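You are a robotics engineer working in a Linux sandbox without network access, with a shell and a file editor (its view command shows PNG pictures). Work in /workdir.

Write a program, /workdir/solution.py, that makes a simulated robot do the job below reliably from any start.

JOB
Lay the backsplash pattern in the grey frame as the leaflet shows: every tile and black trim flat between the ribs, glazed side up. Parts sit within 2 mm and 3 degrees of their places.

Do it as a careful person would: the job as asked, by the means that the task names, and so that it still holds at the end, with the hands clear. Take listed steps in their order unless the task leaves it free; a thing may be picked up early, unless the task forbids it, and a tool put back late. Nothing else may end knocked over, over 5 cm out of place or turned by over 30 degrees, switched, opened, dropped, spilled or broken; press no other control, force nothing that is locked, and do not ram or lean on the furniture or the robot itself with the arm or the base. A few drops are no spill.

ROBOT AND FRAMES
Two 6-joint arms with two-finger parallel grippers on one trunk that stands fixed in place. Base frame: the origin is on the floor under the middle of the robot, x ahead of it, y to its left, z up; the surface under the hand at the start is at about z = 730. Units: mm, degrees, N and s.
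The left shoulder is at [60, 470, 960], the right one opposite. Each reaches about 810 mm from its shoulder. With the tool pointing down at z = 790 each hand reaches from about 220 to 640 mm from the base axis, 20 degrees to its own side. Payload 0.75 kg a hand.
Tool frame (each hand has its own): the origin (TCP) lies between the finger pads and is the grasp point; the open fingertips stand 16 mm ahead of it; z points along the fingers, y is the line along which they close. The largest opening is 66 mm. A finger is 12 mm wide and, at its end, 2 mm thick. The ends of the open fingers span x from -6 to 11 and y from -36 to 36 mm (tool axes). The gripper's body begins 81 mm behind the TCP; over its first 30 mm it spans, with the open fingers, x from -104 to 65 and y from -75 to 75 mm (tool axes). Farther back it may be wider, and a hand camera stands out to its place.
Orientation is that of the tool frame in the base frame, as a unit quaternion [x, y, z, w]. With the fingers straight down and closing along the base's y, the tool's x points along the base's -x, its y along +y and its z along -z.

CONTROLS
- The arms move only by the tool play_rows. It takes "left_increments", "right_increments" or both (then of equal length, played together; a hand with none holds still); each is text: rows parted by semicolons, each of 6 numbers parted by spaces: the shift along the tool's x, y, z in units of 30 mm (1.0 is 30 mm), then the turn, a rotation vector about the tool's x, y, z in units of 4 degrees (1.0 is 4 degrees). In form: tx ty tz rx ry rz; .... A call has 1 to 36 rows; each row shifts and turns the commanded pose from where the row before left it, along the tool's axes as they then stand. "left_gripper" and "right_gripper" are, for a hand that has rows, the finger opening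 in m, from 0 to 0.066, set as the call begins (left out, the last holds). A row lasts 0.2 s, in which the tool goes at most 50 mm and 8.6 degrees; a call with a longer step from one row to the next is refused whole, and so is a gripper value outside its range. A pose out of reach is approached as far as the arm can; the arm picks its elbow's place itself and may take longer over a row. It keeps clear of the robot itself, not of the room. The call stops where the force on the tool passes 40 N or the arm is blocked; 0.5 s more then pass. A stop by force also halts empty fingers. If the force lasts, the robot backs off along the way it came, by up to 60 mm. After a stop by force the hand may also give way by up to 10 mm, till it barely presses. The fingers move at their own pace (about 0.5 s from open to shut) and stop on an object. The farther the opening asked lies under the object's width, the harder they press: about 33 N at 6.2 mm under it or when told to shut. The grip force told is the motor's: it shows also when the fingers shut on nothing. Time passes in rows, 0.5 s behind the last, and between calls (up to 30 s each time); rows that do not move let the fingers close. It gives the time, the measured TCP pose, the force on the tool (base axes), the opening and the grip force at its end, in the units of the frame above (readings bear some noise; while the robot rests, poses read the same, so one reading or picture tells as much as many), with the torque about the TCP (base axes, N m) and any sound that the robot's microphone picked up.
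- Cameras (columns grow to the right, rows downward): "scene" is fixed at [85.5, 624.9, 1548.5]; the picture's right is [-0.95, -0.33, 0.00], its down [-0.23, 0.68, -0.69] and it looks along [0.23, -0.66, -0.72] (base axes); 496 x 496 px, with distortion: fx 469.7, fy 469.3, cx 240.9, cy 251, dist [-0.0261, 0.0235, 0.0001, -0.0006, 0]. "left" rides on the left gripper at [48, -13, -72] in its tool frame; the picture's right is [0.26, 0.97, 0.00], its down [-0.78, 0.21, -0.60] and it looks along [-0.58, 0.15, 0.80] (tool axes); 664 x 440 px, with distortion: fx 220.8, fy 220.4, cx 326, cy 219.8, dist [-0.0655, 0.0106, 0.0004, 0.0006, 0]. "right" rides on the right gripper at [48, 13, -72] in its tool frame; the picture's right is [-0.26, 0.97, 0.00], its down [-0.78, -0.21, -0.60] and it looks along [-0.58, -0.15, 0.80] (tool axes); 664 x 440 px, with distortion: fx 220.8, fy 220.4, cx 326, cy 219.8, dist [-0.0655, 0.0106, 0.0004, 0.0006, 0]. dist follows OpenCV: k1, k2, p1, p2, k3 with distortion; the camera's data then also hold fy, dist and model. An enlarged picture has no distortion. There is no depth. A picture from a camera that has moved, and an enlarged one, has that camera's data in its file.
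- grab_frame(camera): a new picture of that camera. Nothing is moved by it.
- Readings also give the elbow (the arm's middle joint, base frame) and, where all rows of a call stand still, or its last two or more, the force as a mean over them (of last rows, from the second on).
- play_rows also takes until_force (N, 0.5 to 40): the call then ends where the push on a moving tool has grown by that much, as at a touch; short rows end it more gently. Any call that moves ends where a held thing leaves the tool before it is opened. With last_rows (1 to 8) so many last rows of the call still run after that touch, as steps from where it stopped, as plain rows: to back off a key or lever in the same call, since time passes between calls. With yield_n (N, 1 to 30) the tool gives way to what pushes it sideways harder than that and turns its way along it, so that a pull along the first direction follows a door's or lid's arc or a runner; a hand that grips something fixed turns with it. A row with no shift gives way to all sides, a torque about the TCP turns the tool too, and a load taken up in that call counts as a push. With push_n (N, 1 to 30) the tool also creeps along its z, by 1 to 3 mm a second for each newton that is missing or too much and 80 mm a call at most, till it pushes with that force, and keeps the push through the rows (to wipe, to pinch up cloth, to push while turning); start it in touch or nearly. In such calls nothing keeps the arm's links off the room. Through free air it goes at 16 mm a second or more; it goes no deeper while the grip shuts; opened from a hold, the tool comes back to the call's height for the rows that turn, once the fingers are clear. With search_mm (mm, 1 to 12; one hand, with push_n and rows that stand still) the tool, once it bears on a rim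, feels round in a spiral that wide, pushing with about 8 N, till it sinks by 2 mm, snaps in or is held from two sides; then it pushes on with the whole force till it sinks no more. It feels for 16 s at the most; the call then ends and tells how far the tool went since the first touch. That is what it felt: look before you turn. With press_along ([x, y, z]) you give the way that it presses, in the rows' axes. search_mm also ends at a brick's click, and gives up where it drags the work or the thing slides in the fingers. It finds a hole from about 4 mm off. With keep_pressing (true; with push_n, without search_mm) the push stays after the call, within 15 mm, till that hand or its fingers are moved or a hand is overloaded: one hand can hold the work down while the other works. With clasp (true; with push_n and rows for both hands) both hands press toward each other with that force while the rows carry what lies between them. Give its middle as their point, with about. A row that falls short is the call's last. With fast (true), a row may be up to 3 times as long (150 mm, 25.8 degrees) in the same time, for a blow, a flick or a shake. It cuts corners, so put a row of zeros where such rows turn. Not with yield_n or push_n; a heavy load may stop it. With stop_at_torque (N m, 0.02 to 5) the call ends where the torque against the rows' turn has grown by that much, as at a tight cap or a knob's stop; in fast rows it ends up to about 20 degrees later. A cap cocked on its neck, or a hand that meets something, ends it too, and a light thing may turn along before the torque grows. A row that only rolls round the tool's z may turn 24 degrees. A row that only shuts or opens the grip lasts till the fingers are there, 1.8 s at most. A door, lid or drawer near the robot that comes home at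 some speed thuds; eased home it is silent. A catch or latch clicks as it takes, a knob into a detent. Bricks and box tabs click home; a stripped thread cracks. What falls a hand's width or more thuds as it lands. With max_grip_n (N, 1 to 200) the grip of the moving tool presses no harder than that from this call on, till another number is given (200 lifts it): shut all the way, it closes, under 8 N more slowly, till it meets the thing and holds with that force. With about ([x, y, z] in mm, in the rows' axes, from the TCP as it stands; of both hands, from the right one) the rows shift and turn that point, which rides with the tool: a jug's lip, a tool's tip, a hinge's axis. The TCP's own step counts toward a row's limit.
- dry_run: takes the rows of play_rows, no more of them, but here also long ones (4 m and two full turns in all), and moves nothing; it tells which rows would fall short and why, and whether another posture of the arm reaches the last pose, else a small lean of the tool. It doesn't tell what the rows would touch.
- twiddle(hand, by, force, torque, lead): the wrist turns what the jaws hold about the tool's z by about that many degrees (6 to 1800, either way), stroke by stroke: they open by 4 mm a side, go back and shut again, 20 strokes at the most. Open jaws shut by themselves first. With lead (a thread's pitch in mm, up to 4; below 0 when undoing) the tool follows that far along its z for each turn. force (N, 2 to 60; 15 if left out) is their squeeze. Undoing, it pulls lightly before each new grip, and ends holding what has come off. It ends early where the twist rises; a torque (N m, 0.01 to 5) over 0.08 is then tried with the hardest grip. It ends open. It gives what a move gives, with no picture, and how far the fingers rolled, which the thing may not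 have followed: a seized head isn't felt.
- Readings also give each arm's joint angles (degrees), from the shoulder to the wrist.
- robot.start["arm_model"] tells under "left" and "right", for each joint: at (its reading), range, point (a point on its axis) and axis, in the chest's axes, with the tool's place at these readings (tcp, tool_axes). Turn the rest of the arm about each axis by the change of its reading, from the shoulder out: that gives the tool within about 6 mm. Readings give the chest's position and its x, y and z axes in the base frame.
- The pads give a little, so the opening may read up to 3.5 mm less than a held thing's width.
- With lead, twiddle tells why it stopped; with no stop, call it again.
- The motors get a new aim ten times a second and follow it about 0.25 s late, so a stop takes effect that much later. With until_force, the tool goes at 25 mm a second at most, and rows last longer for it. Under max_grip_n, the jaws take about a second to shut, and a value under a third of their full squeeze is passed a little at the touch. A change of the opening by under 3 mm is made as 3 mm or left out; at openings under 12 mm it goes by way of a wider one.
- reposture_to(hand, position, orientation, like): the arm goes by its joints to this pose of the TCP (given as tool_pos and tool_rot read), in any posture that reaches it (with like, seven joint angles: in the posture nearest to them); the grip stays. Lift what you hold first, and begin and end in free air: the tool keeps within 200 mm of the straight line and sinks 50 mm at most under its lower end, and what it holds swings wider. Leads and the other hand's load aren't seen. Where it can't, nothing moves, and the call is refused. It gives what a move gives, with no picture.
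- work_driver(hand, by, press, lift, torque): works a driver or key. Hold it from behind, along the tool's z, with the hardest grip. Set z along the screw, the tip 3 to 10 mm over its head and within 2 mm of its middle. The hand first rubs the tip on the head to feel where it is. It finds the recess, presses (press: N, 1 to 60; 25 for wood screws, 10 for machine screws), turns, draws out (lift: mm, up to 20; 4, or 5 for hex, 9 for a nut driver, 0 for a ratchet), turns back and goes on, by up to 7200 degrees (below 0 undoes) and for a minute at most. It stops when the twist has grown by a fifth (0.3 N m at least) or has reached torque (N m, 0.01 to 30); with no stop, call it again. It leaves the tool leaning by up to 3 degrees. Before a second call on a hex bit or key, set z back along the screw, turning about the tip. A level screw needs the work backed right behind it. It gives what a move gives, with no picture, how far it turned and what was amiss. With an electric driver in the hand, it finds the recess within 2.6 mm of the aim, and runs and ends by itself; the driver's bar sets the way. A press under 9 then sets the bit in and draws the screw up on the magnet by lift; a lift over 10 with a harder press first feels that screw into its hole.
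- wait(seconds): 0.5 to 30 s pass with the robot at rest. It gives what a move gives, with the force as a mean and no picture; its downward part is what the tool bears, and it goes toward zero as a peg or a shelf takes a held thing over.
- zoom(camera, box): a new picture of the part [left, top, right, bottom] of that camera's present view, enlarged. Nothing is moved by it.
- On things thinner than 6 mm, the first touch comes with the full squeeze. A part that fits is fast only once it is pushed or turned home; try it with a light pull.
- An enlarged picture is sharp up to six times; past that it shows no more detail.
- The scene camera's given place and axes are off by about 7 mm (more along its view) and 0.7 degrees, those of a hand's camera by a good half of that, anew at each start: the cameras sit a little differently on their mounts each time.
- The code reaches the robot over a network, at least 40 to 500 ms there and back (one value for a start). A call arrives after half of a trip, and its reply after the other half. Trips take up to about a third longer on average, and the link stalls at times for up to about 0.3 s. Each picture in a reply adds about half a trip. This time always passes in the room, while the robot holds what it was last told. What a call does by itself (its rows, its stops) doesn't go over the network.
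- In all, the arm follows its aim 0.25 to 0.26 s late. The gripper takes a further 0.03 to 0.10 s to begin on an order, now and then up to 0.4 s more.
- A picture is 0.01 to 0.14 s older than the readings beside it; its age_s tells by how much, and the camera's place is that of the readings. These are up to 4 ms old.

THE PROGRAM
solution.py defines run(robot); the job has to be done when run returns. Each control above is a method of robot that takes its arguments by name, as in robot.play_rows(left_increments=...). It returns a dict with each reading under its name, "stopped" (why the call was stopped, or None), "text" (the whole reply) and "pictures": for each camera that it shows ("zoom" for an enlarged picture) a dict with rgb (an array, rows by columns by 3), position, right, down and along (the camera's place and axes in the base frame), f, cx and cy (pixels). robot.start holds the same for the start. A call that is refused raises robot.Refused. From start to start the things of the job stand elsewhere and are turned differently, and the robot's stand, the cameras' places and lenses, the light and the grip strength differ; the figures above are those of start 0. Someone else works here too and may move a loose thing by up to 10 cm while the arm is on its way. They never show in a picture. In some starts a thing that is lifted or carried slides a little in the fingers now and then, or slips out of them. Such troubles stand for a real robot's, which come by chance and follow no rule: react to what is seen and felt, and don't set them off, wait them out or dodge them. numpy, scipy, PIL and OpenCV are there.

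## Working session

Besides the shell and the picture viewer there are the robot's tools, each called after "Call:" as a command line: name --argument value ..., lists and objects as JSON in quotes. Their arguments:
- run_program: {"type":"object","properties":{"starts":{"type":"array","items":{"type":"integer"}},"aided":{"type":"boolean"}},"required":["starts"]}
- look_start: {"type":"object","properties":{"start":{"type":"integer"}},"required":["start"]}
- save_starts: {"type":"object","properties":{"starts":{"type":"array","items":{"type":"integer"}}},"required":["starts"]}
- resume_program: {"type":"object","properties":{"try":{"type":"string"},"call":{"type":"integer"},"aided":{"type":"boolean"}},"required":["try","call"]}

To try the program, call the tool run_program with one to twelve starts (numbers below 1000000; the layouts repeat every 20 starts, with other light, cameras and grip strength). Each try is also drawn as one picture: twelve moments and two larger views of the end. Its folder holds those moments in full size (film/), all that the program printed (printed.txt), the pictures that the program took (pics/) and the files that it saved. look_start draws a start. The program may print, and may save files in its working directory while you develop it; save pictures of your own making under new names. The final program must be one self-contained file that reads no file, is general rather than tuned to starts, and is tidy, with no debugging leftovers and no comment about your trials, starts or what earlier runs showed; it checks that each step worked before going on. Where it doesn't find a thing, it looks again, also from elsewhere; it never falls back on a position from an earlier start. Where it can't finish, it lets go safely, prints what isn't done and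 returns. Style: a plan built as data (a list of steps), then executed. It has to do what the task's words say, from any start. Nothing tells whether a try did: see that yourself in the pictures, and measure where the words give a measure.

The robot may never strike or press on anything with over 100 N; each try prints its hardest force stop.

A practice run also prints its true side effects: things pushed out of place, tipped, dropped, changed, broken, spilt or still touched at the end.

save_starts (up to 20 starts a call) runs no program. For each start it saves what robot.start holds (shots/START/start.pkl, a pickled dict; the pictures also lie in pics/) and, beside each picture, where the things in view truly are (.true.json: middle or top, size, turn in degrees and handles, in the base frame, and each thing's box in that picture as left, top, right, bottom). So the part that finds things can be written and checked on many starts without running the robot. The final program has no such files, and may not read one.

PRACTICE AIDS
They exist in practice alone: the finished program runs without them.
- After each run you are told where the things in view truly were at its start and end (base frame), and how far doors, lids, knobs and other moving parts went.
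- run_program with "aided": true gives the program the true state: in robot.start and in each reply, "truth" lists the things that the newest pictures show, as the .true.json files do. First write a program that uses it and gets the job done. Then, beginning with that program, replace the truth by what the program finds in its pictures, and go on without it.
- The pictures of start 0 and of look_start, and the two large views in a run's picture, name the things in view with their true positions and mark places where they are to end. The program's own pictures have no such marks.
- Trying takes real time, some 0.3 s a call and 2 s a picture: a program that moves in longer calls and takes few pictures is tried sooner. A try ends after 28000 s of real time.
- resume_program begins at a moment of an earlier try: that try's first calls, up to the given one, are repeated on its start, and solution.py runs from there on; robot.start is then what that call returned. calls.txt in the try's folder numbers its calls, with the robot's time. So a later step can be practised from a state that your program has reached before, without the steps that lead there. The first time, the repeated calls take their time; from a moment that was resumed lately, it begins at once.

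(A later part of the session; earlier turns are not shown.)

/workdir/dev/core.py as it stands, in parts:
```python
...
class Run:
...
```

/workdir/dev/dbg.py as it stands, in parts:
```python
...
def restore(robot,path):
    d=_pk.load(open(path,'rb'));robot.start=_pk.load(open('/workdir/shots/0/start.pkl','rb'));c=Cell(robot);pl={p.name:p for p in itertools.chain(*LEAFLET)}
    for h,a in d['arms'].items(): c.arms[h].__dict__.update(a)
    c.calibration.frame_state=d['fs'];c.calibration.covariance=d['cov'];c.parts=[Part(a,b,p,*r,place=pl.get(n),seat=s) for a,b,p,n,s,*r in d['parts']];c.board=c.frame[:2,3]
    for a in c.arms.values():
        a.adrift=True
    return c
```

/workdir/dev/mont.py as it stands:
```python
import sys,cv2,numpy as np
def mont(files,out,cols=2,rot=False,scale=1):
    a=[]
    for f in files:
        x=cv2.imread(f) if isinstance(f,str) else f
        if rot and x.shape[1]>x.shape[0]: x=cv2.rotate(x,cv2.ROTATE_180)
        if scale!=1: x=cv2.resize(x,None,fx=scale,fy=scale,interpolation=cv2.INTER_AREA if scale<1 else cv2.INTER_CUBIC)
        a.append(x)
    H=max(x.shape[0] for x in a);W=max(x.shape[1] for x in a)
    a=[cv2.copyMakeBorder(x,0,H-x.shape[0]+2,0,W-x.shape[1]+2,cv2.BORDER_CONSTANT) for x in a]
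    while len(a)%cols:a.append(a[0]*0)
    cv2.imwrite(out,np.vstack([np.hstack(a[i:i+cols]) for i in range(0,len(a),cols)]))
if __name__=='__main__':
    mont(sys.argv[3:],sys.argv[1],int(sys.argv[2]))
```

```bash
cd /workdir/dev; cat src/50_plan.py
```

```text
# ---------------------------------------------------------------- choosing grips

HAND_BULK = np.vstack([box_corners((-100, 65), (-75, 75), (-81, -111)), box_corners((-45, 45), (-95, 95), (-115,)),
                       box_corners((-50, 50), (-50, 50), (-HAND,))])
HAND_UNDERSIDE = np.vstack([box_corners(np.linspace(-104, 65, 8), (-75, -55, -30, 0, 30, 55, 75), (-81,)),
                            box_corners(np.linspace(-104, 65, 8), (-75, 75), (-98,)),
                            box_corners((-45, -15, 15, 45), (-95, 95), (-115,))])
FINGER_OUTSIDE = np.array([corner + height * np.array(edge) for height in (0, 6, 14)
                           for corner, edge in ((TIP_OUTER, EDGE_OUTER), (TIP_FAR + (0, 1.7, 0), (-0.37, 0.44, -1)))])
FINGER_SHANK = np.vstack([box_corners((-20, 30), (26,), (-55,)),
                          [TIP_OUTER + height * EDGE_OUTER for height in (22, 34, 46, 58)]])
# The robot keeps its hands in front of its chest, and their low parts in front of its base.
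CHEST_FRONT, BASE_FRONT, BASE_TOP = 125.0, 183.0, 840.0
PICK_HOVER, LAY_HOVER, CARRY_CLEARANCE = 32.0, 16.0, 14.0
# A shove starts with the middle of the fingertips this far from the part, and touches it after the run-up.
SHOVE_START, RUN_UP = 12.0, 7.0
LEANS = (0, 8, 16, 22, 27, 31, 35, 38)
STAND_UP_ROLLS = (60, 57, 54, 52)
HANDOVER_COST, RETRY_COST = 40.0, 25.0


def both_fingers(points, opening):
    return np.vstack([on_finger(points, sign, opening) for sign in (1, -1)])


def clear_of_trunk(arm, pose, opening=FULL_OPENING, margin=0.0):
    if min(pose[0, 3], pose[0, 3] - HAND * pose[0, 2]) > BASE_FRONT + 160 + margin:
        return True
    as_read = forward(arm.side, arm.joints_for(pose))
    low = apply(as_read, np.vstack([both_fingers(np.vstack([FINGER_SHANK, FINGER_OUTSIDE]), opening), HAND_UNDERSIDE]))
    return (apply(as_read, HAND_BULK)[:, 0].min() > CHEST_FRONT + margin
            and not np.any((low[:, 0] < BASE_FRONT + margin) & (low[:, 2] < BASE_TOP)))


def viewpoint(arm, target, distance, yaws, slant):
    """A pose within reach from which the camera sees the target in the clear part of its picture, with the hand at
    about one of these yaws and leaning by about the slant."""
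    aim = camera_mount(arm.side)[:3, 3] + distance * np.array([-0.2, 0.0, 0.98])
    bearing = np.degrees(np.arctan2(*(target - shoulder(arm.side))[1::-1]))
    yaw = min(yaws, key=lambda yaw: abs(wrap(bearing - yaw)))
    options = [(abs(lean - slant) + 25 * swing, tool_pose(target, yaw + swing * wrap(bearing - yaw), lean) @ motion(*-aim))
               for lean in range(-20, 55, 5) for swing in (0, 0.25, 0.5, 0.75, 1)]
    poses = [pose for _, pose in sorted(options, key=first)]
    return next((pose for pose in poses if arm.reaches(pose, 4) and clear_of_trunk(arm, pose, margin=30)
                 and apply(pose, [TIP, *HAND_UNDERSIDE])[:, 2].min() > FLOOR_Z + 45), None)


@dataclass(frozen=True)
class Grip:
    """Where the fingers come down at a part: the tool's lean along the part and its roll across it, how far off the
    middle and how deep the fingertips are, and their opening."""
    lean: float
    roll: float
    offset: float
    depth: float
    opening: float
    cost: float

    @cached_property
    def tool(self):
        """The tool's pose in the part's."""
        pose = motion(rx=self.roll) @ tool_pose((0, 0, 0), lean=self.lean)
        (x, y, _), lowest = apply(pose, TIP), apply(pose, [TIP_NEAR, TIP_FAR])[:, 2].min()
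        return shifted(pose, (self.offset - x, -y, -lowest - self.depth))


def pinches(part, leans, rolls, offsets, depths, rooms):
    """Grips across the part's width, which come down wider than it by the room."""
    return [Grip(lean, roll, offset, depth, part.size[1] + room,
                 lean + 2 * abs(roll) + 0.25 * abs(offset) + 400 / depth ** 2 + 5 * (14 - room))
            for lean, roll, offset, depth, room in itertools.product(leans, rolls, offsets, depths, rooms)]


def laying_grips(part):
    """Shallow grips, which keep the fingers above the ribs and the laid tiles."""
    return pinches(part, LEANS, (0,), (0, -30) if part.is_trim else (0,), (6.5 if part.is_trim else 5.0,), (14,))


def fetching_grips(part):
    """Grips for merely moving a part, also one that lies close to the robot or to other parts."""
    offsets = (0, 12, -12) if part.shape == "square" else (0, 25, -25)
    depths = (6.0,) if part.fallen else (11.0, 6.5) if part.is_trim else (8.0, 5.0, 3.5)
    rolls = (10, -10, 15, -15, 20, -20, 26, -26) if part.is_trim else ()
    return (pinches(part, LEANS, (0,), offsets, depths, (14, 8))
            + pinches(part, (0, 16, 27), rolls, (0,), depths[-1:], (8,)))


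def shoving_grips(part, half_length, sign):
    """The fingertips behind a part that is to go along its x (sign 1) or against it; for a tile they are spread."""
    depths, opening = ((part.size[2] / 2 + 1,), 0.0) if part.is_trim else ((7.0, 3.5), 20.0)
    return [Grip(sign * lean, roll, -sign * (half_length + SHOVE_START), depth, opening,
                 abs(lean - 20) / 2 + abs(roll) + 400 / depth ** 2)
            for lean in (-10, 0, 10, 20, 30) for roll in ((0, 12, -12, 24, -24) if part.is_trim else (0,))
            for depth in depths]


@dataclass
class Entry:
    """How a part enters its place: tipped, one corner first, and then drawn toward that corner of the ribs."""
    seat: np.ndarray
    toward: np.ndarray
    roll: float
    pitch: float
    slack: np.ndarray

    @property
    def direction(self):
        """Toward which corner of the frame the part is drawn."""
        return tuple(np.round(self.seat[:2, :2] @ self.toward))

    def corner(self, part):
        return part.size * (*self.toward / 2, -1)

    def pose(self, part, gap):
        """The part's pose in the frame with its low corner this far from home: along, across and above."""
        corner = self.corner(part)
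        return (self.seat @ motion(*corner + np.multiply(gap, (*-self.toward, 1)), -self.toward[1] * self.roll,
                                   self.toward[0] * self.pitch) @ motion(*-corner))


def tipped(upright, side, roll):
    """The pose of a fallen trim that is rolled this far toward standing at the upright pose."""
    _, width, height = SIZES["long trim"]
    return upright @ motion(0, side * width / 2, -height, rx=side * roll) @ motion(0, side * height / 2, width)


@dataclass
class Step:
    """What one arm does with a part, which is turned so against its grip: lay it by an entry, put it down at a pose,
    stand it up at a pose, or shove it by a distance."""
    cost: float
    arm: Arm
    part: Part
    grip: Grip
    turn: float
    action: str = None
    target: object = None


def cheapest(steps, count=None):
    return sorted((step for step in steps if step.cost < np.inf), key=lambda step: step.cost)[:count]


class Planner:
    """Chooses arms and grips that are within reach and clear of everything, for the parts as they lie."""

    def __init__(self, arms, frame, parts, failures):
        self.arms, self.frame, self.parts, self.failures = list(arms.values()), frame, parts, failures

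    def others(self, part):
        return [other for other in self.parts if other is not part]

    def headroom(self, points):
        """How far the lowest of these points is above the board and the ribs."""
        return (points[:, 2] - np.where(over_frame(self.frame, points), self.frame[2, 3] + RIB_HEIGHT, BOARD_Z)).min()

    def strain(self, arm, part, pose, grip, laying=False):
        """How awkward the grip is with the part at this pose; infinite if it is out of reach or not clear."""
        tool = pose @ grip.tool
        joints = arm.joints_for(tool)
        if not (within_limits(joints, 1) and arm.reaches(raised(tool, PICK_HOVER), 0.5)
                and clear_of_trunk(arm, tool, grip.opening)):
            return np.inf
        body = apply(tool, HAND_UNDERSIDE)
        tips = [both_fingers(FINGER_OUTSIDE, width) for width in (min(part.size[1], grip.opening), grip.opening)]
        if self.headroom(body) < 8 or self.headroom(apply(tool, np.vstack(tips))) < (-4 if laying else 1):
            return np.inf
        fingers = apply(tool, np.vstack([both_fingers(FINGER_SHANK, part.size[1]), *([] if laying else tips)]))
        lowest = body[:, 2].min()
        for other in self.others(part):
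            near = norm(other.pose[:2, 3] - tool[:2, 3]) < other.size[0] / 2 + 90
            if near and other.contains(fingers, 1).any() or lowest < other.pose[2, 3] + 25 and other.contains(body, 6).any():
                return np.inf
        _, lift, elbow, _, _, spin = joints
        return abs(spin) / 15 + max(0.0, 55 - elbow) + 2 * max(0.0, lift - 64)

    def takes(self, arm, part, pose, grips, turns=None):
        """The ways in which the arm can come down at the part if it lies at this pose, the cheapest first."""
        return cheapest(Step(grip.cost + RETRY_COST * self.failures[arm.side, grip]
                             + self.strain(arm, part, pose @ motion(rz=turn), grip), arm, part, grip, turn)
                        for grip in grips for turn in turns or part.turns)

    def fetches(self, arm, part):
        """The ways to take the part as it lies, each with the best depth and opening."""
        steps = self.takes(arm, part, part.pose, fetching_grips(part))
        return cheapest({(step.grip.lean, step.grip.roll, step.grip.offset, part.fallen and step.turn): step
                         for step in steps[::-1]}.values())

    def entries(self, part, place):
        """The ways into a place, with their costs. A trim is laid sticking out over the rib at one end."""
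        length, width, height = SIZES[place.shape]
        laid = [other for other in self.parts if other.place]
        for turn, end, side in itertools.product(part.turns, (1, -1), (1, -1)):
            seat, toward = place.pose @ motion(rz=turn), np.array([end, side])

            def taken(xs, ys):
                spots = apply(self.frame @ seat, box_corners(xs, ys, (6 - height,)))
                return any(other.contains(spots).any() for other in laid)

            low_side, high_side = (taken((-length / 4, length / 4), (sign * (width / 2 + 8),)) for sign in (side, -side))
            high_end = taken((-end * (length / 2 + 8),), (0,))
            if not part.is_trim:
                slack = np.array([1.5 if high_end else 3.5, 3.0 - high_side])
                for roll in (10, 13, 17, 21)[high_side:]:
                    yield (1.5 * (roll - 10) + 15 * high_end + 60 * low_side,
                           Entry(seat, toward, roll, np.degrees(3.8 / length), slack))
            elif seat[:2, 1] @ seat[:2, 3] * side < 0 and not high_end:
                for roll, out in itertools.product((12, 15, 18, 22), (18, 0.2 * length, 0.35 * length)):
                    yield (2 * (roll - 12) + 0.1 * out + 6 * (end < 0),
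                           Entry(seat, toward, roll, np.degrees(RIB_HEIGHT / (length - out)), np.array([out, 4.0])))

    def ways_in(self, arm, part, place):
        """For each grip with which this arm can lay the part: the cost of the best entry, the grip and that entry."""
        entries = sorted(((cost + RETRY_COST * self.failures[arm.side, entry.direction], entry)
                          for cost, entry in self.entries(part, place)), key=first)
        ways = []
        for grip in laying_grips(part):
            best = (np.inf, grip, None)
            for cost, entry in entries:
                if cost < best[0]:
                    cost += self.strain(arm, part, self.frame @ entry.pose(part, (*entry.slack, 0)), grip, laying=True)
                    best = min(best, (cost, grip, entry), key=first)
            ways.append(best)
        return sorted((way for way in ways if way[0] < np.inf), key=lambda way: way[0] + way[1].cost)

    def lays(self, arm, part, pose, ways):
        """The steps that take the part from this pose into its place."""
        return cheapest(replace(step, cost=step.cost + cost + norm((pose - self.frame)[:2, 3]) / 100,
                                action="lay", target=entry)
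                        for cost, grip, entry in ways for step in self.takes(arm, part, pose, [grip]))

    def rests_on_board(self, part):
        """Free poses on the board in which the part can stand: a little farther out, or beside the frame."""
        upright = replace(part, fallen=0)
        spots = [motion(part.pose[0, 3] + shift, part.pose[1, 3], rz=heading(part.pose)) for shift in (40, 30, 20, 60, 90)]
        spots += [self.frame @ motion(-45, sign * y) for y in (215, 250, 290, 330) for sign in (1, -1) if part.fallen]
        for spot in spots:
            pose = raised(spot, BOARD_Z + upright.size[2] - spot[2, 3])
            surroundings = apply(pose, upright.grid(8))
            if (on_board(self.frame, surroundings).all() and not over_frame(self.frame, surroundings).any()
                    and not any(other.spans(surroundings).any() for other in self.others(part))):
                yield 0, pose

    def rests(self, part, arms):
        """Poses in which the part stands firm and level on the ribs and the laid tiles. Each comes with a cost, for
        how much of its outline would not show against tiles of its own colour."""
        others, upright = self.others(part), replace(part, fallen=0)
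        support = np.vstack([apply(self.frame, RIB_POINTS), *(apply(other.pose, other.grid(-3)) for other in others)])
        obstacles = [other for other in others if other.is_trim or not other.place]
        size, surroundings = upright.size, upright.grid(12)
        rim = sample_lines(rectangle(*size[:2] + 12), 8.0, 0.0)[0]
        yaws, step = ((0, 90), 24) if part.is_trim else (range(0, 90 if part.shape == "square" else 180, 15), 12)
        spots = [self.frame @ motion(x, y, rz=yaw)
                 for x in range(-72, 73, step) for y in range(-120, 121, step) for yaw in yaws]
        for spot in sorted(spots, key=lambda spot: max(norm(spot[:2, 3] - shoulder(arm.side)[:2]) for arm in arms)):
            below = apply(inv(spot), support)
            margins = (np.abs(below[:, :2]) - size[:2] / 2).max(1)
            height = below[margins < 12, 2].max(initial=0.0)
            firm = below[(margins < -1) & (below[:, 2] > height - 2), :2].astype(np.float32)
            if len(firm) < 3 or cv2.pointPolygonTest(cv2.convexHull(firm), (0.0, 0.0), True) < min(8, size[1] / 5):
                continue
            blended = sum(other.spans(apply(spot, rim)).mean() for other in others if other.colour == part.colour)
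            if (blended < 0.4 and on_board(self.frame, apply(spot, rim)).all()
                    and not any(other.spans(apply(spot, surroundings)).any() for other in obstacles)):
                yield 80 * blended, raised(spot, height + size[2])

    def handovers(self, fetches, taker, ways):
        """Steps that fetch a part and put it down, farther out on the board or on the frame, for the taker to lay."""
        giver, part, best = fetches[0].arm, fetches[0].part, []
        rests = itertools.chain(self.rests_on_board(part), self.rests(part, (giver, taker)))
        for count, (rest_cost, rest) in enumerate(rests):
            if count > (60 if best else 300):
                break
            for lay, fetch in itertools.product(self.lays(taker, part, rest, ways)[:1], fetches):
                cost = HANDOVER_COST + rest_cost + fetch.cost + lay.cost
                if not (best and best[0].cost < cost + 5):
                    best = cheapest(best + [
                        replace(fetch, cost=cost + put.cost, action="put_down", target=rest @ motion(rz=put.turn))
                        for put in self.takes(giver, part, rest, [replace(fetch.grip, roll=0, cost=0)])], 1)
        return best

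    def stand_ups(self, part):
        """Steps that take a fallen trim to a level spot and roll it upright there."""
        best = []
        for arm in self.arms:
            fetches, rests = self.fetches(arm, part)[:12], [*self.rests(part, [arm]), *self.rests_on_board(part)]
            for (_, rest), turn, fetch, roll in itertools.product(rests, (0, 180), fetches, STAND_UP_ROLLS):
                cost, upright = fetch.cost + 6 * (STAND_UP_ROLLS[0] - roll), rest @ motion(rz=turn)
                if not (best and best[0].cost < cost + 10):
                    pose = tipped(upright, -part.fallen if fetch.turn else part.fallen, roll)
                    cost += self.strain(arm, part, pose, replace(fetch.grip, roll=0), laying=True)
                    best = cheapest(best + [replace(fetch, cost=cost, action="stand_up", target=(upright, roll))], 1)
        return best

    def shoves(self, part, way, distance):
        """Steps that shove the part this far, at this angle to its length."""
        steps = []
        for arm, sign in itertools.product(self.arms, (1, -1)):
            turn = (way + 90 - 90 * sign) % 360
            grips = shoving_grips(part, part.size[way // 90 % 2] / 2, sign)
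            goal = part.pose @ motion(rz=turn) @ motion(sign * (RUN_UP + distance))
            steps += [replace(step, cost=step.cost + self.strain(arm, part, goal, step.grip, laying=True),
                              action="shove", target=sign * distance)
                      for step in self.takes(arm, part, part.pose, grips, [turn])]
        return cheapest(steps)

    def shoves_home(self, part, place):
        """Steps for a part that is nearly in its place: a shove from the side on which it rides on a rib. Once
        its other side is down between the ribs, it is pushed until it stops."""
        offsets = part.offsets_from(self.frame @ place.pose)
        if part.fallen or np.any(np.abs(offsets) > ((150, 4, 12) if part.is_trim else (9, 9, 9))):
            return []
        options = []
        for way in (0, 180) if part.is_trim else (0, 90, 180, 270):
            ahead = motion(rz=way)[:3, 0]
            leading = part.corners()[::2] @ ahead > 0
            distance = -(offsets @ ahead).mean()
            options.append((distance + offsets[~leading, 2].mean() - offsets[leading, 2].mean(), way,
                            distance + (PLAY + 3 if offsets[leading, 2].min() < 3 else 1)))
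        return self.shoves(part, *max(options)[1:])

    def shoves_clear(self, part):
        """Steps that shove a part, which no grip fits, away from what hems it in."""
        for distance, way in itertools.product((15, 30, 50), (0, 90, 180, 270)):
            goal = part.pose @ motion(*distance * motion(rz=way)[:3, 0])
            if (not any(other.contains(apply(goal, part.grid(-2, -4))).any() for other in self.others(part))
                    and self.headroom(apply(goal, part.grid(-2, -part.size[2]))) > -RIB_HEIGHT - 3
                    and any(self.takes(arm, part, goal, fetching_grips(part)[:12]) for arm in self.arms)):
                steps = self.shoves(part, way, distance + 2)
                if steps:
                    return steps
        return []

    def steps(self, parts, place):
        """Steps that bring one of these parts nearer to this place, the cheapest first."""
        upright = [part for part in parts if not part.fallen]
        if not upright:
            return cheapest(step for part in parts for step in self.stand_ups(part))
        ways = {arm: self.ways_in(arm, upright[0], place) for arm in self.arms}
        steps = [step for arm in self.arms for part in upright for step in self.lays(arm, part, part.pose, ways[arm])]
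        for giver in self.arms:
            takers = [arm for arm in self.arms if ways[arm] and all(
                HANDOVER_COST + ways[arm][0][0] + ways[arm][0][1].cost + 10 < step.cost for step in steps)]
            nearest = sorted(upright, key=lambda part: abs(norm(part.pose[:3, 3] - shoulder(giver.side)) - 450))
            fetches = takers and next(filter(None, (self.fetches(giver, part) for part in nearest)), None)
            for taker in takers if fetches else ():
                steps += self.handovers(fetches, taker, ways[taker][:3])
        return cheapest(steps)

    def next_step(self, place):
        """The best step toward filling a place, or None. A stray part comes first, as it may be in the way."""
        loose = [part for part in self.parts if part.kind == place.kind and not part.place]
        loose = [part for part in loose if not any(other.contains(apply(part.pose, part.grid(-4, 6))).any()
                                                   for other in self.others(part))] or loose
        strays = [part for part in loose if part.stray]
        choices = [*((self.shoves_home, part, place) for part in strays if self.failures["shove"] < 3),
                   (self.steps, strays, place), *((self.shoves_clear, part) for part in strays),
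                   (self.steps, loose, place), *((self.shoves_clear, part) for part in loose)]
        return next((step for options, *arguments in choices for step in options(*arguments)), None)
```

```bash
cd /workdir/dev; cat src/60_cell.py; cat src/80_run.py
```

```text
# ---------------------------------------------------------------- looking

FLOOR_SPOTS = box_corners(np.arange(-1.5, 2) * GRID, np.arange(-2.5, 3) * GRID, (0,))
# The views for the calibration: the arm, the point of the frame, the distance and the hand's yaw. The first comes
# again at the end, which shows whether the frame has stayed where it was.
CALIBRATION_VIEWS = [(side, (x, y * sign, 0), distance, yaw * sign) for side, sign in SIDES.items()
                     for x, y, distance, yaw in ((-40, 40, 200, -10), (-20, 70, 170, -70), (-60, 20, 150, 10))]
CALIBRATION_VIEWS += CALIBRATION_VIEWS[:1]
# Where the cameras look for loose parts, from the frame's middle: first the likely spots, then the whole board.
LIKELY_SPOTS = [(-110, 340), (-60, 250), (30, 330), (-170, -40), (-110, -340), (-60, -230), (10, -360)]
BOARD_SPOTS = list(itertools.product((-180, -60, 60), range(-420, 421, 105)))
# How far a seated part's corners may seem to be from their places: along, across and in height.
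SEATED_TILE, SEATED_TRIM = (PLAY + 0.9, PLAY + 0.9, 2.4), (PLAY + 1.3, PLAY + 1.3, 2.8)


class Failure(Exception):
    """A step that did not work."""


class Cell:
    """The robot, and what it knows about the frame and the parts."""

    def __init__(self, robot):
        self.robot = robot
        self.arms = {side: Arm(robot, side) for side in SIDES}
        self.calibration = Calibration(self.arms)
        self.parts = []
        self.first_frame = None

    @property
    def frame(self):
        return self.calibration.frame

    @property
    def laid(self):
        return [part for part in self.parts if part.place]

    @property
    def missing(self):
        return Counter(place.kind for place in PLACES) - Counter(part.kind for part in self.parts)

    def others(self, part):
        return [other for other in self.parts if other is not part]

    def look(self, arm, tag=""):
        view = View(arm, self.robot.grab_frame(camera=arm.side)["pictures"][arm.side])
        snap(self, arm, tag)  # DEV
        return view

    def travel(self, arm, goal, **options):
        stopped = arm.travel(goal, **options)
        if stopped:
            raise Failure(f"the {arm.side} arm stopped on its way: {stopped}")

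    def use(self, side):
        """This arm, with the other one out of its way."""
        for other in self.arms.values():
            if other.side != side and norm((other.pose - parking(other.side))[:3, 3]) > 30:
                self.travel(other, parking(other.side))
        return self.arms[side]

    def look_at(self, target, distance, yaws=(0,), side=None, slant=0):
        """A picture of this point, by the given or else the nearer arm; None if neither can get a view of it."""
        for arm in sorted(self.arms.values(), key=lambda arm: (arm.side != side, norm(target - shoulder(arm.side)))):
            pose = viewpoint(arm, target, distance, yaws, slant)
            if pose is not None:
                self.travel(self.use(arm.side), pose, opening=FULL_OPENING)
                return self.look(arm, "at")
        return None

    def see_frame(self, view, doubt=0.0):
        """The frame's pose in this picture, which also corrects the calibration. None if the frame is not where
        it is expected, or not within about doubt of there."""
        if view is None:
            return None
        pose, prior = self.calibration.expect(view)
        fit = fit_frame(view, pose, prior + spread(doubt, doubt, 0, 0, 0, doubt / 5), self.parts)
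        say("frame", view.arm.side, fit.agreeing, fit.visible, "moved", twist(inv(pose) @ fit.pose))  # DEV
        surprise = np.abs(twist(inv(pose) @ fit.pose)[[0, 1, 5]])
        excess = (surprise - 3 * np.sqrt(np.diag(prior)[[0, 1, 5]])).max()
        if fit.support < 0.65 or fit.agreeing < 60 or excess > 3 and not doubt:
            return None
        if excess > 0:
            self.calibration.loosen(norm(surprise[:2]), surprise[2])
        self.calibration.update(view, fit)
        for part in self.laid:
            part.pose = self.frame @ part.seat
        return inv(view.from_base) @ fit.pose

    def find_frame(self):
        """Searches for the frame from high above, in case it has been moved."""
        for spot in ((-20, 0, 0), (-20, 90, 0), (-20, -90, 0), (-100, 0, 0)):
            if self.see_frame(self.look_at(apply(self.frame, spot), 300), doubt=50) is not None:
                return
        raise Failure("the frame is not to be found")

    def measure(self, view, frame, part, doubt):
        """Corrects a part's pose by a picture, against the frame's pose in it if that is known. Returns the doubt
        that is left, or None if the picture does not show the part."""
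        correction = np.eye(4) if frame is None else frame @ inv(self.frame)
        fit = view and locate(view, part, doubt, self.others(part), view.from_base @ correction)
        if fit is None:
            return None
        view_error = spread(0.4, 0.4, 0.3, 0.1, 0.1, 0.1) * (1 if frame is not None else 16)
        return inv(inv(doubt) + fit.information / 4) + view_error

    def inspect(self, part, doubt, side=None, slants=(0, 40)):
        """Measures a part from close by, from above and aslant. Returns the doubt that is left."""
        left = None
        for slant in slants:
            view = self.look_at(part.pose[:3, 3], 120 + 0.22 * part.size[0], part.view_yaws, side, slant)
            now = self.measure(view, self.see_frame(view), part, doubt if left is None else left)
            left = left if now is None else now
        if left is None:
            raise Failure("the part is not where it should be")
        return left

    def confirm_seat(self, part, place, doubt):
        """Whether the part, as measured, lies flat in its place. If so, it counts as laid."""
        seat = part.nearest_turn(self.frame @ place.pose)
        if doubt is not None:  # DEV
            say("SEAT", place.name, np.abs(part.offsets_from(seat)).max(0), twist(inv(seat) @ part.pose), np.sqrt(np.diag(doubt)), truth(self, part, place.pose))  # DEV
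        if (doubt is None or part.fallen or max(doubt[0, 0], doubt[1, 1]) > 2.5
                or np.any(np.abs(part.offsets_from(seat)) > (SEATED_TRIM if part.is_trim else SEATED_TILE))):
            return False
        error = twist(inv(seat) @ part.pose)
        x, y, *_, yaw = error - doubt[:, 2:5] @ np.linalg.solve(doubt[2:5, 2:5], error[2:5])
        part.pose = seat @ motion(*np.clip((x, y), -PLAY, PLAY), rz=yaw)
        part.place, part.seat = place, inv(self.frame) @ part.pose
        return True

    def check_seat(self, part, place, view=None, side=None, along=0.0):
        """Looks whether a part lies flat in its place; if it does not, the part's pose is known afterwards.
        A tile may be cleared by a picture at hand. The part may be off by about so much along its length."""
        doubt = spread(3 + along, 3, 2.5, 0.1, 0.9, 1.2) if part.is_trim else spread(2 + along, 2, 2, 3, 3, 2)
        frame, expected = self.see_frame(view), part.pose
        if frame is not None and self.confirm_seat(part, place, self.measure(view, frame, part, doubt)):
            return True
        part.pose = expected
        return self.confirm_seat(part, place, self.inspect(part, doubt, side))

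    def calibrate_by(self, side, spot, distance, yaw):
        view = self.look_at(apply(self.frame, spot), distance, (yaw,), side)
        seen = self.see_frame(view) is not None
        if seen and view.arm.grey is None:
            floor = view.project(apply(view.from_base @ self.frame, FLOOR_SPOTS))
            view.arm.grey = np.median(view.at(view.rgb, floor[~view.at(view.covered(), floor)]), 0)
        return seen

    def calibrate(self):
        """Finds the frame, and from its ribs how the arms and their cameras truly stand."""
        views = [View(arm, self.robot.start["pictures"][side]) for side, arm in self.arms.items()]
        for view in views:
            view.arm.mount_error = twist(camera_mount(view.arm.side) @ locate_fingers(view).pose)
        seen = inv(views[0].from_base) @ fit_frame(views[0], *self.calibration.expect(views[0]), []).pose
        self.calibration.frame_state[:2] = seen[:2, 3]
        self.calibration.doubt_all(20)
        for arm in self.arms.values():
            arm.reposture(parking(arm.side))
        for _ in range(4):
            if all(self.calibrate_by(*view) for view in CALIBRATION_VIEWS):
                self.first_frame = seen
                return
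            self.calibration.doubt_all(20)
            self.find_frame()
        raise Failure("the views of the frame do not agree")

    def discover(self, view, stray):
        """Takes note of those missing parts that lie in this picture. What does not stand on the bare board, or has
        strayed, is looked at closely."""
        for fallen, shape, colour in itertools.product((0, 1), SIZES, GLAZES):
            wanted = (colour, shape) in self.missing and (colour == "black" or not fallen)
            for part in guesses(view, Part(colour, shape, None, fallen), self.frame, self.parts) if wanted else ():
                spot = part.pose[:3, 3]
                if part.kind not in self.missing or not (on_board(self.frame, spot) or on_board(self.first_frame, spot)):
                    continue
                doubt = bed(part, self.frame, self.parts)
                fit = locate(view, part, doubt, self.parts, view.from_base)
                if fit and is_new(view, part, fit, self.parts):
                    part.stray = bool(stray or fallen or part.pose[2, 3] > BOARD_Z + part.size[2] + 3)
                    with suppress(Failure):
                        if part.stray:
                            self.inspect(part, doubt)
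                        say("   found", part.colour, part.shape, part.fallen, twist(part.pose))  # DEV
                        self.parts.append(part)

    def survey(self, lost=None):
        """Looks over the board until every part is accounted for, first of all where this one was lost."""
        spots = [apply(self.frame, (*spot, 0)) for spot in LIKELY_SPOTS + BOARD_SPOTS]
        looks = []
        if lost:
            near = np.array([*lost.pose[:2, 3], FLOOR_Z])
            spots.sort(key=lambda spot: norm(spot - near))
            looks = [(near, distance, lost.view_yaws) for distance in (240, 340)]
        for look in looks + [(spot, 330, yaws) for yaws in ((0,), (90, -90)) for spot in spots]:
            view = self.missing and self.look_at(*look)
            if view:
                if lost:
                    self.see_frame(view)
                self.discover(view, stray=lost is not None)
        say("survey missing", dict(self.missing), len(self.parts))  # DEV


# ---------------------------------------------------------------- the plan

def fill(cell, place):
    """Brings a part to this place, and starts afresh from whatever goes wrong on the way."""
    failures, trouble = Counter(), "it does not lie flat"
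    for _ in range(16):
        step = Planner(cell.arms, cell.frame, cell.parts, failures).next_step(place)
        if step is None:
            raise Failure("there is no such part within reach")
        g = step.grip; say("STEP", place.name, step.action, step.arm.side, f"{g.lean}/{g.roll}/{g.offset}/{g.depth}", "call", cell.robot.n, (step.target.toward, step.target.roll, round(heading(step.target.seat)), step.target.slack[0]) if step.action == "lay" else step.target if step.action == "shove" else "")  # DEV
        hand = Hand(cell, step, place, failures)
        try:
            hand.work()
        except (Failure, cell.robot.Refused) as failure:
            trouble = str(failure)
            print(f"{place.name}: {trouble}")
            hand.let_go()
            cell.parts.remove(step.part)
            cell.find_frame()
            cell.survey(lost=step.part)
        if step.part.place:
            return
    raise Failure(trouble)


def check_pattern(cell):
    """Looks at every laid part once more, and lays again any that is out of its place."""
    view = None
    for part in cell.laid:
        place, part.place = part.place, None
        if not part.is_trim and (view is None or norm(view_spot - part.pose[:3, 3]) > 75):
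            view_spot = part.pose[:3, 3]
            view = cell.look_at(view_spot, 150)
        if not cell.check_seat(part, place, None if part.is_trim else view):
            fill(cell, place)
            view = None


PLAN = [("find the frame", Cell.calibrate, ()),
        ("find the parts", Cell.survey, ()),
        *((f"lay the {place.name}", fill, (place,)) for place in PLACES),
        ("check the pattern", check_pattern, ())]


def run(robot):
    cell = Cell(robot)
    for number, (name, action, arguments) in enumerate(PLAN):
        try:
            action(cell, *arguments)
            checkpoint(cell, number)  # DEV
        except (Failure, robot.Refused) as failure:
            print(f"Could not {name}: {failure}. Not done: {', '.join(step[0] for step in PLAN[number:])}.")
            break
    for arm in cell.arms.values():
        arm.travel(parking(arm.side))
```

```bash
cd /workdir/dev; cat src/70_hand.py; cat core.py; cat e10.py; cat dig.py
```

```text
# ---------------------------------------------------------------- handling

class Hand:
    """An arm at work on one step toward filling a place."""

    def __init__(self, cell, step, place, failures):
        self.cell, self.step, self.part, self.place, self.failures = cell, step, step.part, place, failures
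        self.arm = cell.use(step.arm.side)
        self.frame, self.origin, self.in_tool = cell.frame, None, None

    def work(self):
        part = self.part
        if part.is_trim and not part.stray:
            self.cell.inspect(part, spread(10, 8, 1, 0.1, 0.1, 3), self.arm.side, slants=(0,))
        part.pose = part.pose @ motion(rz=self.step.turn)
        part.fallen *= -1 if self.step.turn == 180 else 1
        self.approach()
        part.stray = True
        getattr(self, self.step.action)()

    @property
    def holds(self):
        return abs(self.arm.opening - (self.part.size[1] - 1)) < 2.5 + abs(self.step.grip.roll) / 8

    def tool_for(self, pose):
        return pose @ inv(self.in_tool)

    def grasp(self, height=0.0):
        return raised(self.part.pose @ self.step.grip.tool, height)

    def follow(self):
        if self.in_tool is not None:
            self.part.pose = self.arm.pose @ self.in_tool

    def move(self, *waypoints, **options):
        stopped = self.arm.move(*waypoints, **options)
        self.follow()
        if stopped:
            raise Failure(f"the {self.arm.side} arm stopped: {stopped}")

    def carry(self, goal):
        """Carries the part just above all that lies on the board."""
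        tops = [apply(other.pose, other.corners())[:, 2].max() for other in self.cell.others(self.part)]
        load = np.vstack([apply(self.in_tool, self.part.corners()), HAND_UNDERSIDE])
        try:
            self.cell.travel(self.arm, goal, height=max(tops) + CARRY_CLEARANCE, load=load)
        finally:
            self.follow()

    def approach(self):
        """Comes down toward the part, measuring it on the way. A trim is too narrow to show how far away it is, so
        the frame beside it is measured too."""
        cell, part = self.cell, self.part
        cell.travel(self.arm, self.grasp(PICK_HOVER), opening=max(self.step.grip.opening, part.size[1] + 8))
        for height, shift in ((PICK_HOVER, 8), (12, 3)):
            if height < PICK_HOVER:
                self.move(self.grasp(height))
            view = cell.look(self.arm, "pick")
            if part.is_trim or part.stray:
                cell.see_frame(view)
            doubt = spread(3, shift, 0.6, 0.1, 0.15, 2) if part.is_trim else spread(shift, shift, 3, *[0.7 + part.stray] * 2, 3)
            fit = fit_part(view, part, view.from_base @ part.pose, doubt, cell.others(part))
            say("part", fit.agreeing, fit.visible, "moved", twist(inv(view.from_base @ part.pose) @ fit.pose), fit.information[0, 0].round())  # DEV
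            if fit.support > 0.55 and fit.agreeing >= 20:
                part.pose = inv(view.from_base) @ fit.pose
            elif height == PICK_HOVER or fit.visible > 40:
                raise Failure("the part is no longer where it was seen")

    def come_down(self):
        self.arm.settle(self.grasp(), (2.5, 1.2, 2.0))
        say("grasp miss", twist(inv(self.grasp()) @ self.arm.pose))  # DEV
        if not self.arm.is_at(self.grasp(), (5.0, 2.5, 4.0)):
            self.failures[self.arm.side, self.step.grip] += 1
            raise Failure("the fingers did not come down beside the part")

    def pick(self):
        arm = self.arm
        self.come_down()
        arm.grip(0)
        if not self.holds:
            self.failures[arm.side, self.step.grip] += 1
            raise Failure("the fingers did not get hold of the part")
        held, self.origin = inv(arm.pose) @ self.part.pose, arm.pose
        self.in_tool = motion(held[0, 3], 0, held[2, 3], ry=np.degrees(np.arctan2(-held[0, 2], -held[2, 2]))) @ DOWN
        self.move(raised(arm.pose, 25))
        self.see_held(self.cell.look(arm, "lifted"))

    def see_held(self, view):
        """Corrects how the part sits between the fingers."""
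        doubt = spread(1, 0.7, 0.3, 0.7, 0.7, 0.7) if self.part.is_trim else spread(3, 0.7, 2, 1, 3, 1)
        fit = fit_part(view, self.part, view.from_tool @ self.in_tool, doubt, self.cell.others(self.part))
        say("held", fit.agreeing, fit.visible, "moved", twist(inv(view.from_tool @ self.in_tool) @ fit.pose), self.arm.opening)  # DEV
        if fit.support > 0.5:
            self.in_tool = inv(view.from_tool) @ fit.pose
        self.follow()

    def look(self, tag="", at_part=True):
        """Measures the frame, and the held part in the same picture; false if the frame does not show in it."""
        if not self.holds:
            raise Failure("the part has left the fingers")
        view = self.cell.look(self.arm, tag)
        if at_part:
            self.see_held(view)
        frame = self.cell.see_frame(view)
        self.frame = self.cell.frame if frame is None else frame
        self.follow()
        return frame is not None

    def release(self):
        self.arm.grip(self.part.size[1] + (10 if self.part.is_trim else 8))
        self.in_tool = None
        self.arm.move(raised(self.arm.pose, 35), step=12, learn=0)

    def let_go(self):
        """After a failure: puts back what is still held, and comes clear."""
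        if self.in_tool is not None and self.holds:
            with suppress(Failure):
                self.carry(raised(self.origin, LAY_HOVER))
                self.move(self.origin, step=6, learn=0)
        if self.in_tool is None:
            self.arm.move(raised(self.arm.pose, 3), learn=0)
        self.release()

    def set_down(self, pose):
        """Takes the part and lowers it until it stands at this pose."""
        self.pick()
        self.carry(raised(self.tool_for(pose), LAY_HOVER))
        self.look("rest")
        self.arm.settle(raised(self.tool_for(pose), 6), (3.0, 2.0, 1.5), tries=2)
        self.move(raised(self.tool_for(pose), -1.5), learn=0, step=3)

    def put_down(self):
        self.set_down(self.step.target)
        self.release()
        self.part.pose = self.step.target

    def stand_up(self):
        """Sets a fallen trim on its edge, nearly upright, and draws the loosened fingers off, which tips it over."""
        arm, part, (upright, roll) = self.arm, self.part, self.step.target
        self.set_down(tipped(upright, part.fallen, roll))
        arm.grip(part.size[1] + 4)
        self.in_tool, away = None, -part.fallen * upright[:3, 1]
        self.move(*(shifted(arm.pose, away * out + (0, 0, up)) for out, up in ((10, 1), (40, 25))), step=2.5, learn=0)
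        part.pose, part.fallen = upright, 0
        self.cell.inspect(part, spread(6, 6, 1, 0.1, 0.1, 3), arm.side, slants=(0,))

    def shove(self):
        """Pushes the part along with the fingertips, and looks where it has got to."""
        cell, arm, part, distance = self.cell, self.arm, self.part, self.step.target
        ahead = part.pose[:3, 0] * np.sign(distance)
        self.failures["shove"] += 1
        arm.grip(self.step.grip.opening)
        self.come_down()
        end = shifted(self.grasp(), ahead * (abs(distance) + RUN_UP))
        self.move(shifted(end, -ahead * min(abs(distance), 12)), step=5, learn=0)
        self.move(end, step=2, learn=0)
        say("shoved", twist(inv(end) @ arm.pose)[:3], arm.lead)  # DEV
        self.move(shifted(arm.pose, -4 * ahead), shifted(arm.pose, (0, 0, 35) - 8 * ahead), step=8, learn=0)
        part.pose = shifted(part.pose, ahead * abs(distance)) @ motion(rz=-self.step.turn)
        seat = part.nearest_turn(cell.frame @ self.place.pose)
        if norm((part.pose - seat)[:3, 3]) < 12:
            part.pose = seat
            cell.check_seat(part, self.place, side=arm.side, along=abs(distance) / 6)
        else:
            cell.inspect(part, spread(10, 10, 3, 0.1 if part.is_trim else 4, 2, 8), arm.side)

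    def tool_at(self, gap):
        return self.tool_for(self.frame @ self.step.target.pose(self.part, gap))

    def gap(self):
        """How far the part is from home in its corner of the ribs: along, across and above."""
        entry = self.step.target
        corner = entry.corner(self.part)
        edge = np.array([corner, corner * (-1, 1, 1)])
        gaps = (apply(inv(self.frame @ entry.seat) @ self.part.pose, edge) - edge) * (*-entry.toward, 1)
        if self.part.is_trim:
            return gaps.mean(0) - (0, 0, self.part.size[0] / 2 * np.radians(entry.pitch))
        return np.array([gaps[0, 0], gaps[:, 1].max(), gaps[:, 2].min()])

    def land(self):
        """Lowers the part beside its corner of the ribs."""
        slack = self.step.target.slack
        self.arm.settle(self.tool_at((*slack, 9)), (1.5, 2.0, 0.8), tries=3)
        self.follow()
        say("gap above", self.gap())  # DEV
        self.move(self.tool_at((*slack, 0.5)), step=4, learn=0)
        self.look("landed", at_part=not self.part.is_trim)
        say("gap landed", self.gap(), twist(inv(self.frame @ self.step.target.pose(self.part, (0, 0, 0))) @ self.part.pose)[3:], self.arm.lead)  # DEV

    def insert_tile(self):
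        """Lands a tile and slides it home in small steps, barely touching. True once a picture shows it there."""
        self.land()
        home, urge = np.array([0.5, 0.5, 2.2]), np.zeros(3)
        for _ in range(10):
            gap = self.gap()
            if gap[:2].min() < -3:
                return False
            if np.all(gap < home):
                self.look("seated")
                say("gap seated", self.gap())  # DEV
                if np.all(self.gap() < home + 0.3) and self.gap()[:2].min() > -3:
                    return True
                continue
            apart = gap > home
            aim = np.where(apart, np.maximum(gap - 3, -0.7) - urge, np.clip(gap, -1.3, 0) - 0.2)
            aim[2] = min(0.8 - urge[2], gap[2] + 0.5)
            if gap[2] > 4 and urge[2] < 2:
                aim[:2] = np.clip(gap[:2], 1.2, self.step.target.slack)
            self.move(self.tool_at(aim), step=3, learn=0)
            stuck = apart & (self.gap() > gap - 0.4)
            urge = np.where(stuck, np.minimum(urge + 0.8, 3.2), urge * apart / 2)
            home += 0.15 * stuck
            say("gap", self.gap(), "aimed", aim, twist(inv(self.frame @ self.step.target.pose(self.part, gap)) @ self.part.pose)[3:], self.arm.lead)  # DEV
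        return False

    def insert_trim(self):
        """Lands a trim and draws it across, against the inner rib. True if it has sunk in there."""
        along = self.step.target.slack[0]
        self.move(self.tool_at((*self.step.target.slack, LAY_HOVER + 14)))
        self.land()
        for across, height in ((-3, -1), (-4.5, -2), (-6, -2)):
            self.move(self.tool_at((along, 2, height)), self.tool_at((along, across, height)), step=1.5, learn=0)
            say("gap across", self.gap(), twist(inv(self.frame @ self.step.target.seat) @ self.part.pose), self.arm.lead)  # DEV
            home = -2.5 < self.gap()[1] < 2.2 and self.gap()[2] < 2.2
            if home:
                break
        self.arm.relax()
        return home

    def lookout(self):
        """The tool's pose above the place. A trim is held farther in, where it stands out against the tiles."""
        along, across = self.step.target.slack
        if not self.part.is_trim:
            return self.tool_at((along, across, LAY_HOVER))
        poses = [self.tool_at((along, inward, LAY_HOVER + 18)) for inward in (-40, -25, 0)]
        return next((pose for pose in poses if self.arm.reaches(pose, 1) and clear_of_trunk(self.arm, pose, 14)), poses[-1])

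    def lay(self):
        """Puts the part into its place, lets go and looks how it lies."""
        cell, part, entry = self.cell, self.part, self.step.target
        self.pick()
        for attempt in range(3):
            if part.is_trim or not attempt:
                self.carry(self.lookout())
                if not self.look("hover"):
                    raise Failure("the frame is no longer where it was seen")
            if self.insert_trim() if part.is_trim else self.insert_tile():
                break
        self.release()
        self.failures[self.arm.side, entry.direction] += 1
        self.failures["shove"] = 0
        if part.is_trim:
            part.pose = cell.frame @ replace(entry, roll=0).pose(part, (entry.slack[0], 0, 0))
            cell.check_seat(part, self.place, side=self.arm.side, along=4)
        else:
            part.pose = cell.frame @ entry.seat
            cell.check_seat(part, self.place, cell.look(self.arm, "laid"), self.arm.side)
import glob,os,pickle,json,sys,time
_d=os.path.dirname(os.path.abspath(__file__))
for _f in sorted(glob.glob(_d+'/src/[0-9]*.py')): exec(compile(open(_f).read(),_f,'exec'))
from mont import mont
np.set_printoptions(precision=2,suppress=True,linewidth=200)
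class FakeRobot:
    def __init__(s,start): s.start=start
def bgr(v,k=1): return cv2.resize(v.rgb[...,::-1].astype(np.uint8),None,fx=k,fy=k,interpolation=cv2.INTER_CUBIC)
def dots(v,im,X,col=(0,0,255),k=1):
    for u in v.project(X[X[:,2]>10]):
        if abs(u).max()<5000: cv2.circle(im,tuple((((u+.5)*k-.5)*16).astype(int)),10,col,-1,cv2.LINE_AA,4)
    return im
def outl(im,m,col=(0,255,0)):
    cv2.drawContours(im,cv2.findContours(m.astype(np.uint8),cv2.RETR_LIST,cv2.CHAIN_APPROX_NONE)[0],-1,col,1);return im
def shot(s): return pickle.load(open(f'/workdir/shots/{s}/start.pkl','rb'))
class Run:
    def __init__(s,n,st=None):
        s.dir=glob.glob(f'/workdir/runs/{n:03d}_start{"*" if st is None else st}')[0];s.log,s.notes=pickle.load(open(s.dir+'/log.pkl','rb'))
        import re;m=re.findall(r'^calls (\d+)',open(s.dir+'/printed.txt').read(),re.M);k=int(m[-1])+1-len(s.log) if m else 0
        s.log=s.log[:1]+[('x',{},{},0)]*k+s.log[1:]
    def note(s,n): return [x for x in s.notes if x['n']==n][0]
    def picture(s,i,cam=None):
        k=cam or list(s.log[i][2]['pictures'])[0];p=dict(s.log[i][2]['pictures'][k]);p['rgb']=cv2.imread(s.file(i,k))[...,::-1].copy();return p
    def file(s,i,k):
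        if i==0: return f'{s.dir}/pics/000_{k}.png'
        fs=sorted((f for f in glob.glob(s.dir+'/pics/*.png') if '/000_' not in f),key=lambda f:int(os.path.basename(f).split('_')[0]))
        return fs[-sum(1 for l in s.log[i:] if l[2].get('pictures'))]
    def reply(s,i):
        while i and 'left_tool_pos' not in s.log[i][2]: i-=1
        return s.log[i][2] if 'left_tool_pos' in s.log[i][2] else shot(0)
    def view(s,nt):
        a=Arm(FakeRobot(s.reply(nt['n'])),nt['side']);a.offsets=nt['off'].copy();a.mount_error=nt['me'].copy();a.grey=nt['grey'];return View(a,s.picture(nt['n']))
    def commands(s,h):
        T=reading(s.log[0][2],h)
        for i,(n,kw,r,_) in enumerate(s.log):
            if n=='play_rows' and h+'_increments' in kw:
                for row in kw[h+'_increments'].split(';'): T=T@motion(*np.array(row.split(),float)*[30,30,30,4,4,4])
                yield i,T,reading(r,h),r
def show_part(v,p,pose,m=None,k=2,crop=True,others=()):
    m=v.covered() if m is None else m
    e=part_edges(v,p,pose,m,others);im=bgr(v,k);dots(v,im,apply(pose,e.points),(0,0,255),k)
    for u in e.find(v,pose,4)[2]: cv2.circle(im,tuple((((u+.5)*k-.5)*16).astype(int)),12,(0,255,0),-1,cv2.LINE_AA,4)
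    outl(im,cv2.resize(m.astype(np.uint8),None,fx=k,fy=k,interpolation=cv2.INTER_NEAREST),(255,128,0))
    if crop:
        u=v.project(apply(pose,e.points));c=((u.clip(0,[im.shape[1]/k,im.shape[0]/k]).min(0)+u.clip(0,[im.shape[1]/k,im.shape[0]/k]).max(0))/2*k).astype(int)
        x0=int(np.clip(c[0]-260,0,max(0,im.shape[1]-520)));y0=int(np.clip(c[1]-220,0,max(0,im.shape[0]-440)));im=im[y0:y0+440,x0:x0+520]
    return im
def say(*a): print('  ',*a)
PL={p.name:p for p in itertools.chain(*LEAFLET)}
def parts_of(nt): return [Part(a,b,p.copy(),*r,place=PL.get(n),seat=s) for a,b,p,n,s,*r in nt['parts']]
def save(ims,cols=2,name='a',scale=1): mont(ims,f'/workdir/v/{name}.png',cols,scale=scale)
def show_edges(v,pose,sets,k=2,reach=3):
    im=bgr(v,k)
    for e in sets:
        X=apply(pose,e.points);ok=(X[:,2]>15)&(norm(X,axis=1)<2.3*v.focal)&~v.at(e.hidden,v.project(X));dots(v,im,X[ok],(0,0,255),k)
        for u in e.find(v,pose,reach)[2]: cv2.circle(im,tuple((((u+.5)*k-.5)*16).astype(int)),12,(0,255,0),-1,cv2.LINE_AA,4)
    return im

def main(robot):
    import glob
    d=RESUME
    robot.n=_pk.load(open(d,'rb'))['n']
    cell=restore(robot,d)
    k=int(d.split('cp_')[1].split('.')[0])
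    for number,(name,action,arguments) in list(enumerate(PLAN))[k+1:]:
        try:
            action(cell,*arguments);checkpoint(cell,number)
        except Failure as f:
            print('Could not',name,f);break
    for arm in cell.arms.values(): arm.travel(parking(arm.side))
import sys,glob,re
for d in sorted(glob.glob(f'/workdir/runs/{int(sys.argv[1]):03d}_start{sys.argv[2] if len(sys.argv)>2 else "*"}')):
    L=open(d+'/printed.txt').read().split('\n');print('==',d.split('/')[-1],[l for l in L if l.startswith('calls')])
    step=''
    for l in L:
        if l.startswith('   STEP'): step=re.sub(r'Grip\(lean=(.*), offset=(.*), roll=(.*), room=(.*?)\)',r'\1/\2/\3',l[8:]).replace('np.float64','').replace('array','').replace(' tile at row ',' r').replace(', column ','c')[:90]
        elif 'NOT SEATED' in l: print('  ',step,'=> NOT SEATED',seat)
        elif l.startswith('   SEAT'): seat=l[l.index('['):][:100]
        elif l and not l.startswith(('   ','checkpoint','calls')): print('  ',step,'=>',l[l.find(':')+1:][:70] if not l.startswith('Could') else l[:90])
```

```bash
cd /workdir/dev; sed -i 's/c.board=c.frame\[:2,3\]/c.first_frame=c.frame/' dbg.py; ls ../runs; python3 - <<'E'
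from core import *
r=Run(17,13)
print([(n['n'],n['tag'],n['side']) for n in r.notes[:30]])
print(r.notes[10]['parts'][:2])
E
```

```text
002_start0
003_start7
004_start0
005_start3
006_start3
007_start0
008_start16
009_start16
010_start16
011_start16
012_start16
013_start0
014_start0
015_start0
015_start16
015_start4
016_start0
017_start1
017_start10
017_start13
017_start2
017_start3
017_start4
018_start17
018_start9
019_start25
019_start41
019_start68
019_start83
[(4, 'at', 'left'), (6, 'at', 'left'), (8, 'at', 'left'), (11, 'at', 'right'), (13, 'at', 'right'), (15, 'at', 'right'), (18, 'at', 'left'), (20, 'at', 'left'), (22, 'at', 'left'), (24, 'at', 'left'), (26, 'at', 'left'), (29, 'at', 'right'), (31, 'at', 'right'), (33, 'pick', 'right'), (35, 'pick', 'right'), (41, 'lifted', 'right'), (47, 'at', 'left'), (50, 'at', 'right'), (52, 'pick', 'right'), (54, 'pick', 'right'), (60, 'lifted', 'right'), (62, 'rest', 'right'), (69, 'pick', 'left'), (71, 'pick', 'left'), (77, 'lifted', 'left'), (79, 'hover', 'left'), (82, 'landed', 'left'), (89, 'seated', 'left'), (92, 'laid', 'left'), (95, 'pick', 'right')]
[('green', 'long', array([[ -1.  ,  -0.  ,   0.  , 385.86],
       [  0.  ,  -1.  ,  -0.  , 365.2 ],
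       [  0.  ,  -0.  ,   1.  , 753.42],
       [  0.  ,   0.  ,   0.  ,   1.  ]]), None, None), ('green', 'long', array([[ -1.  ,  -0.03,   0.  , 619.94],
       [  0.03,  -1.  ,  -0.  , 282.56],
       [  0.  ,   0.  ,   1.  , 753.62],
       [  0.  ,   0.  ,   0.  ,   1.  ]]), None, None)]
```

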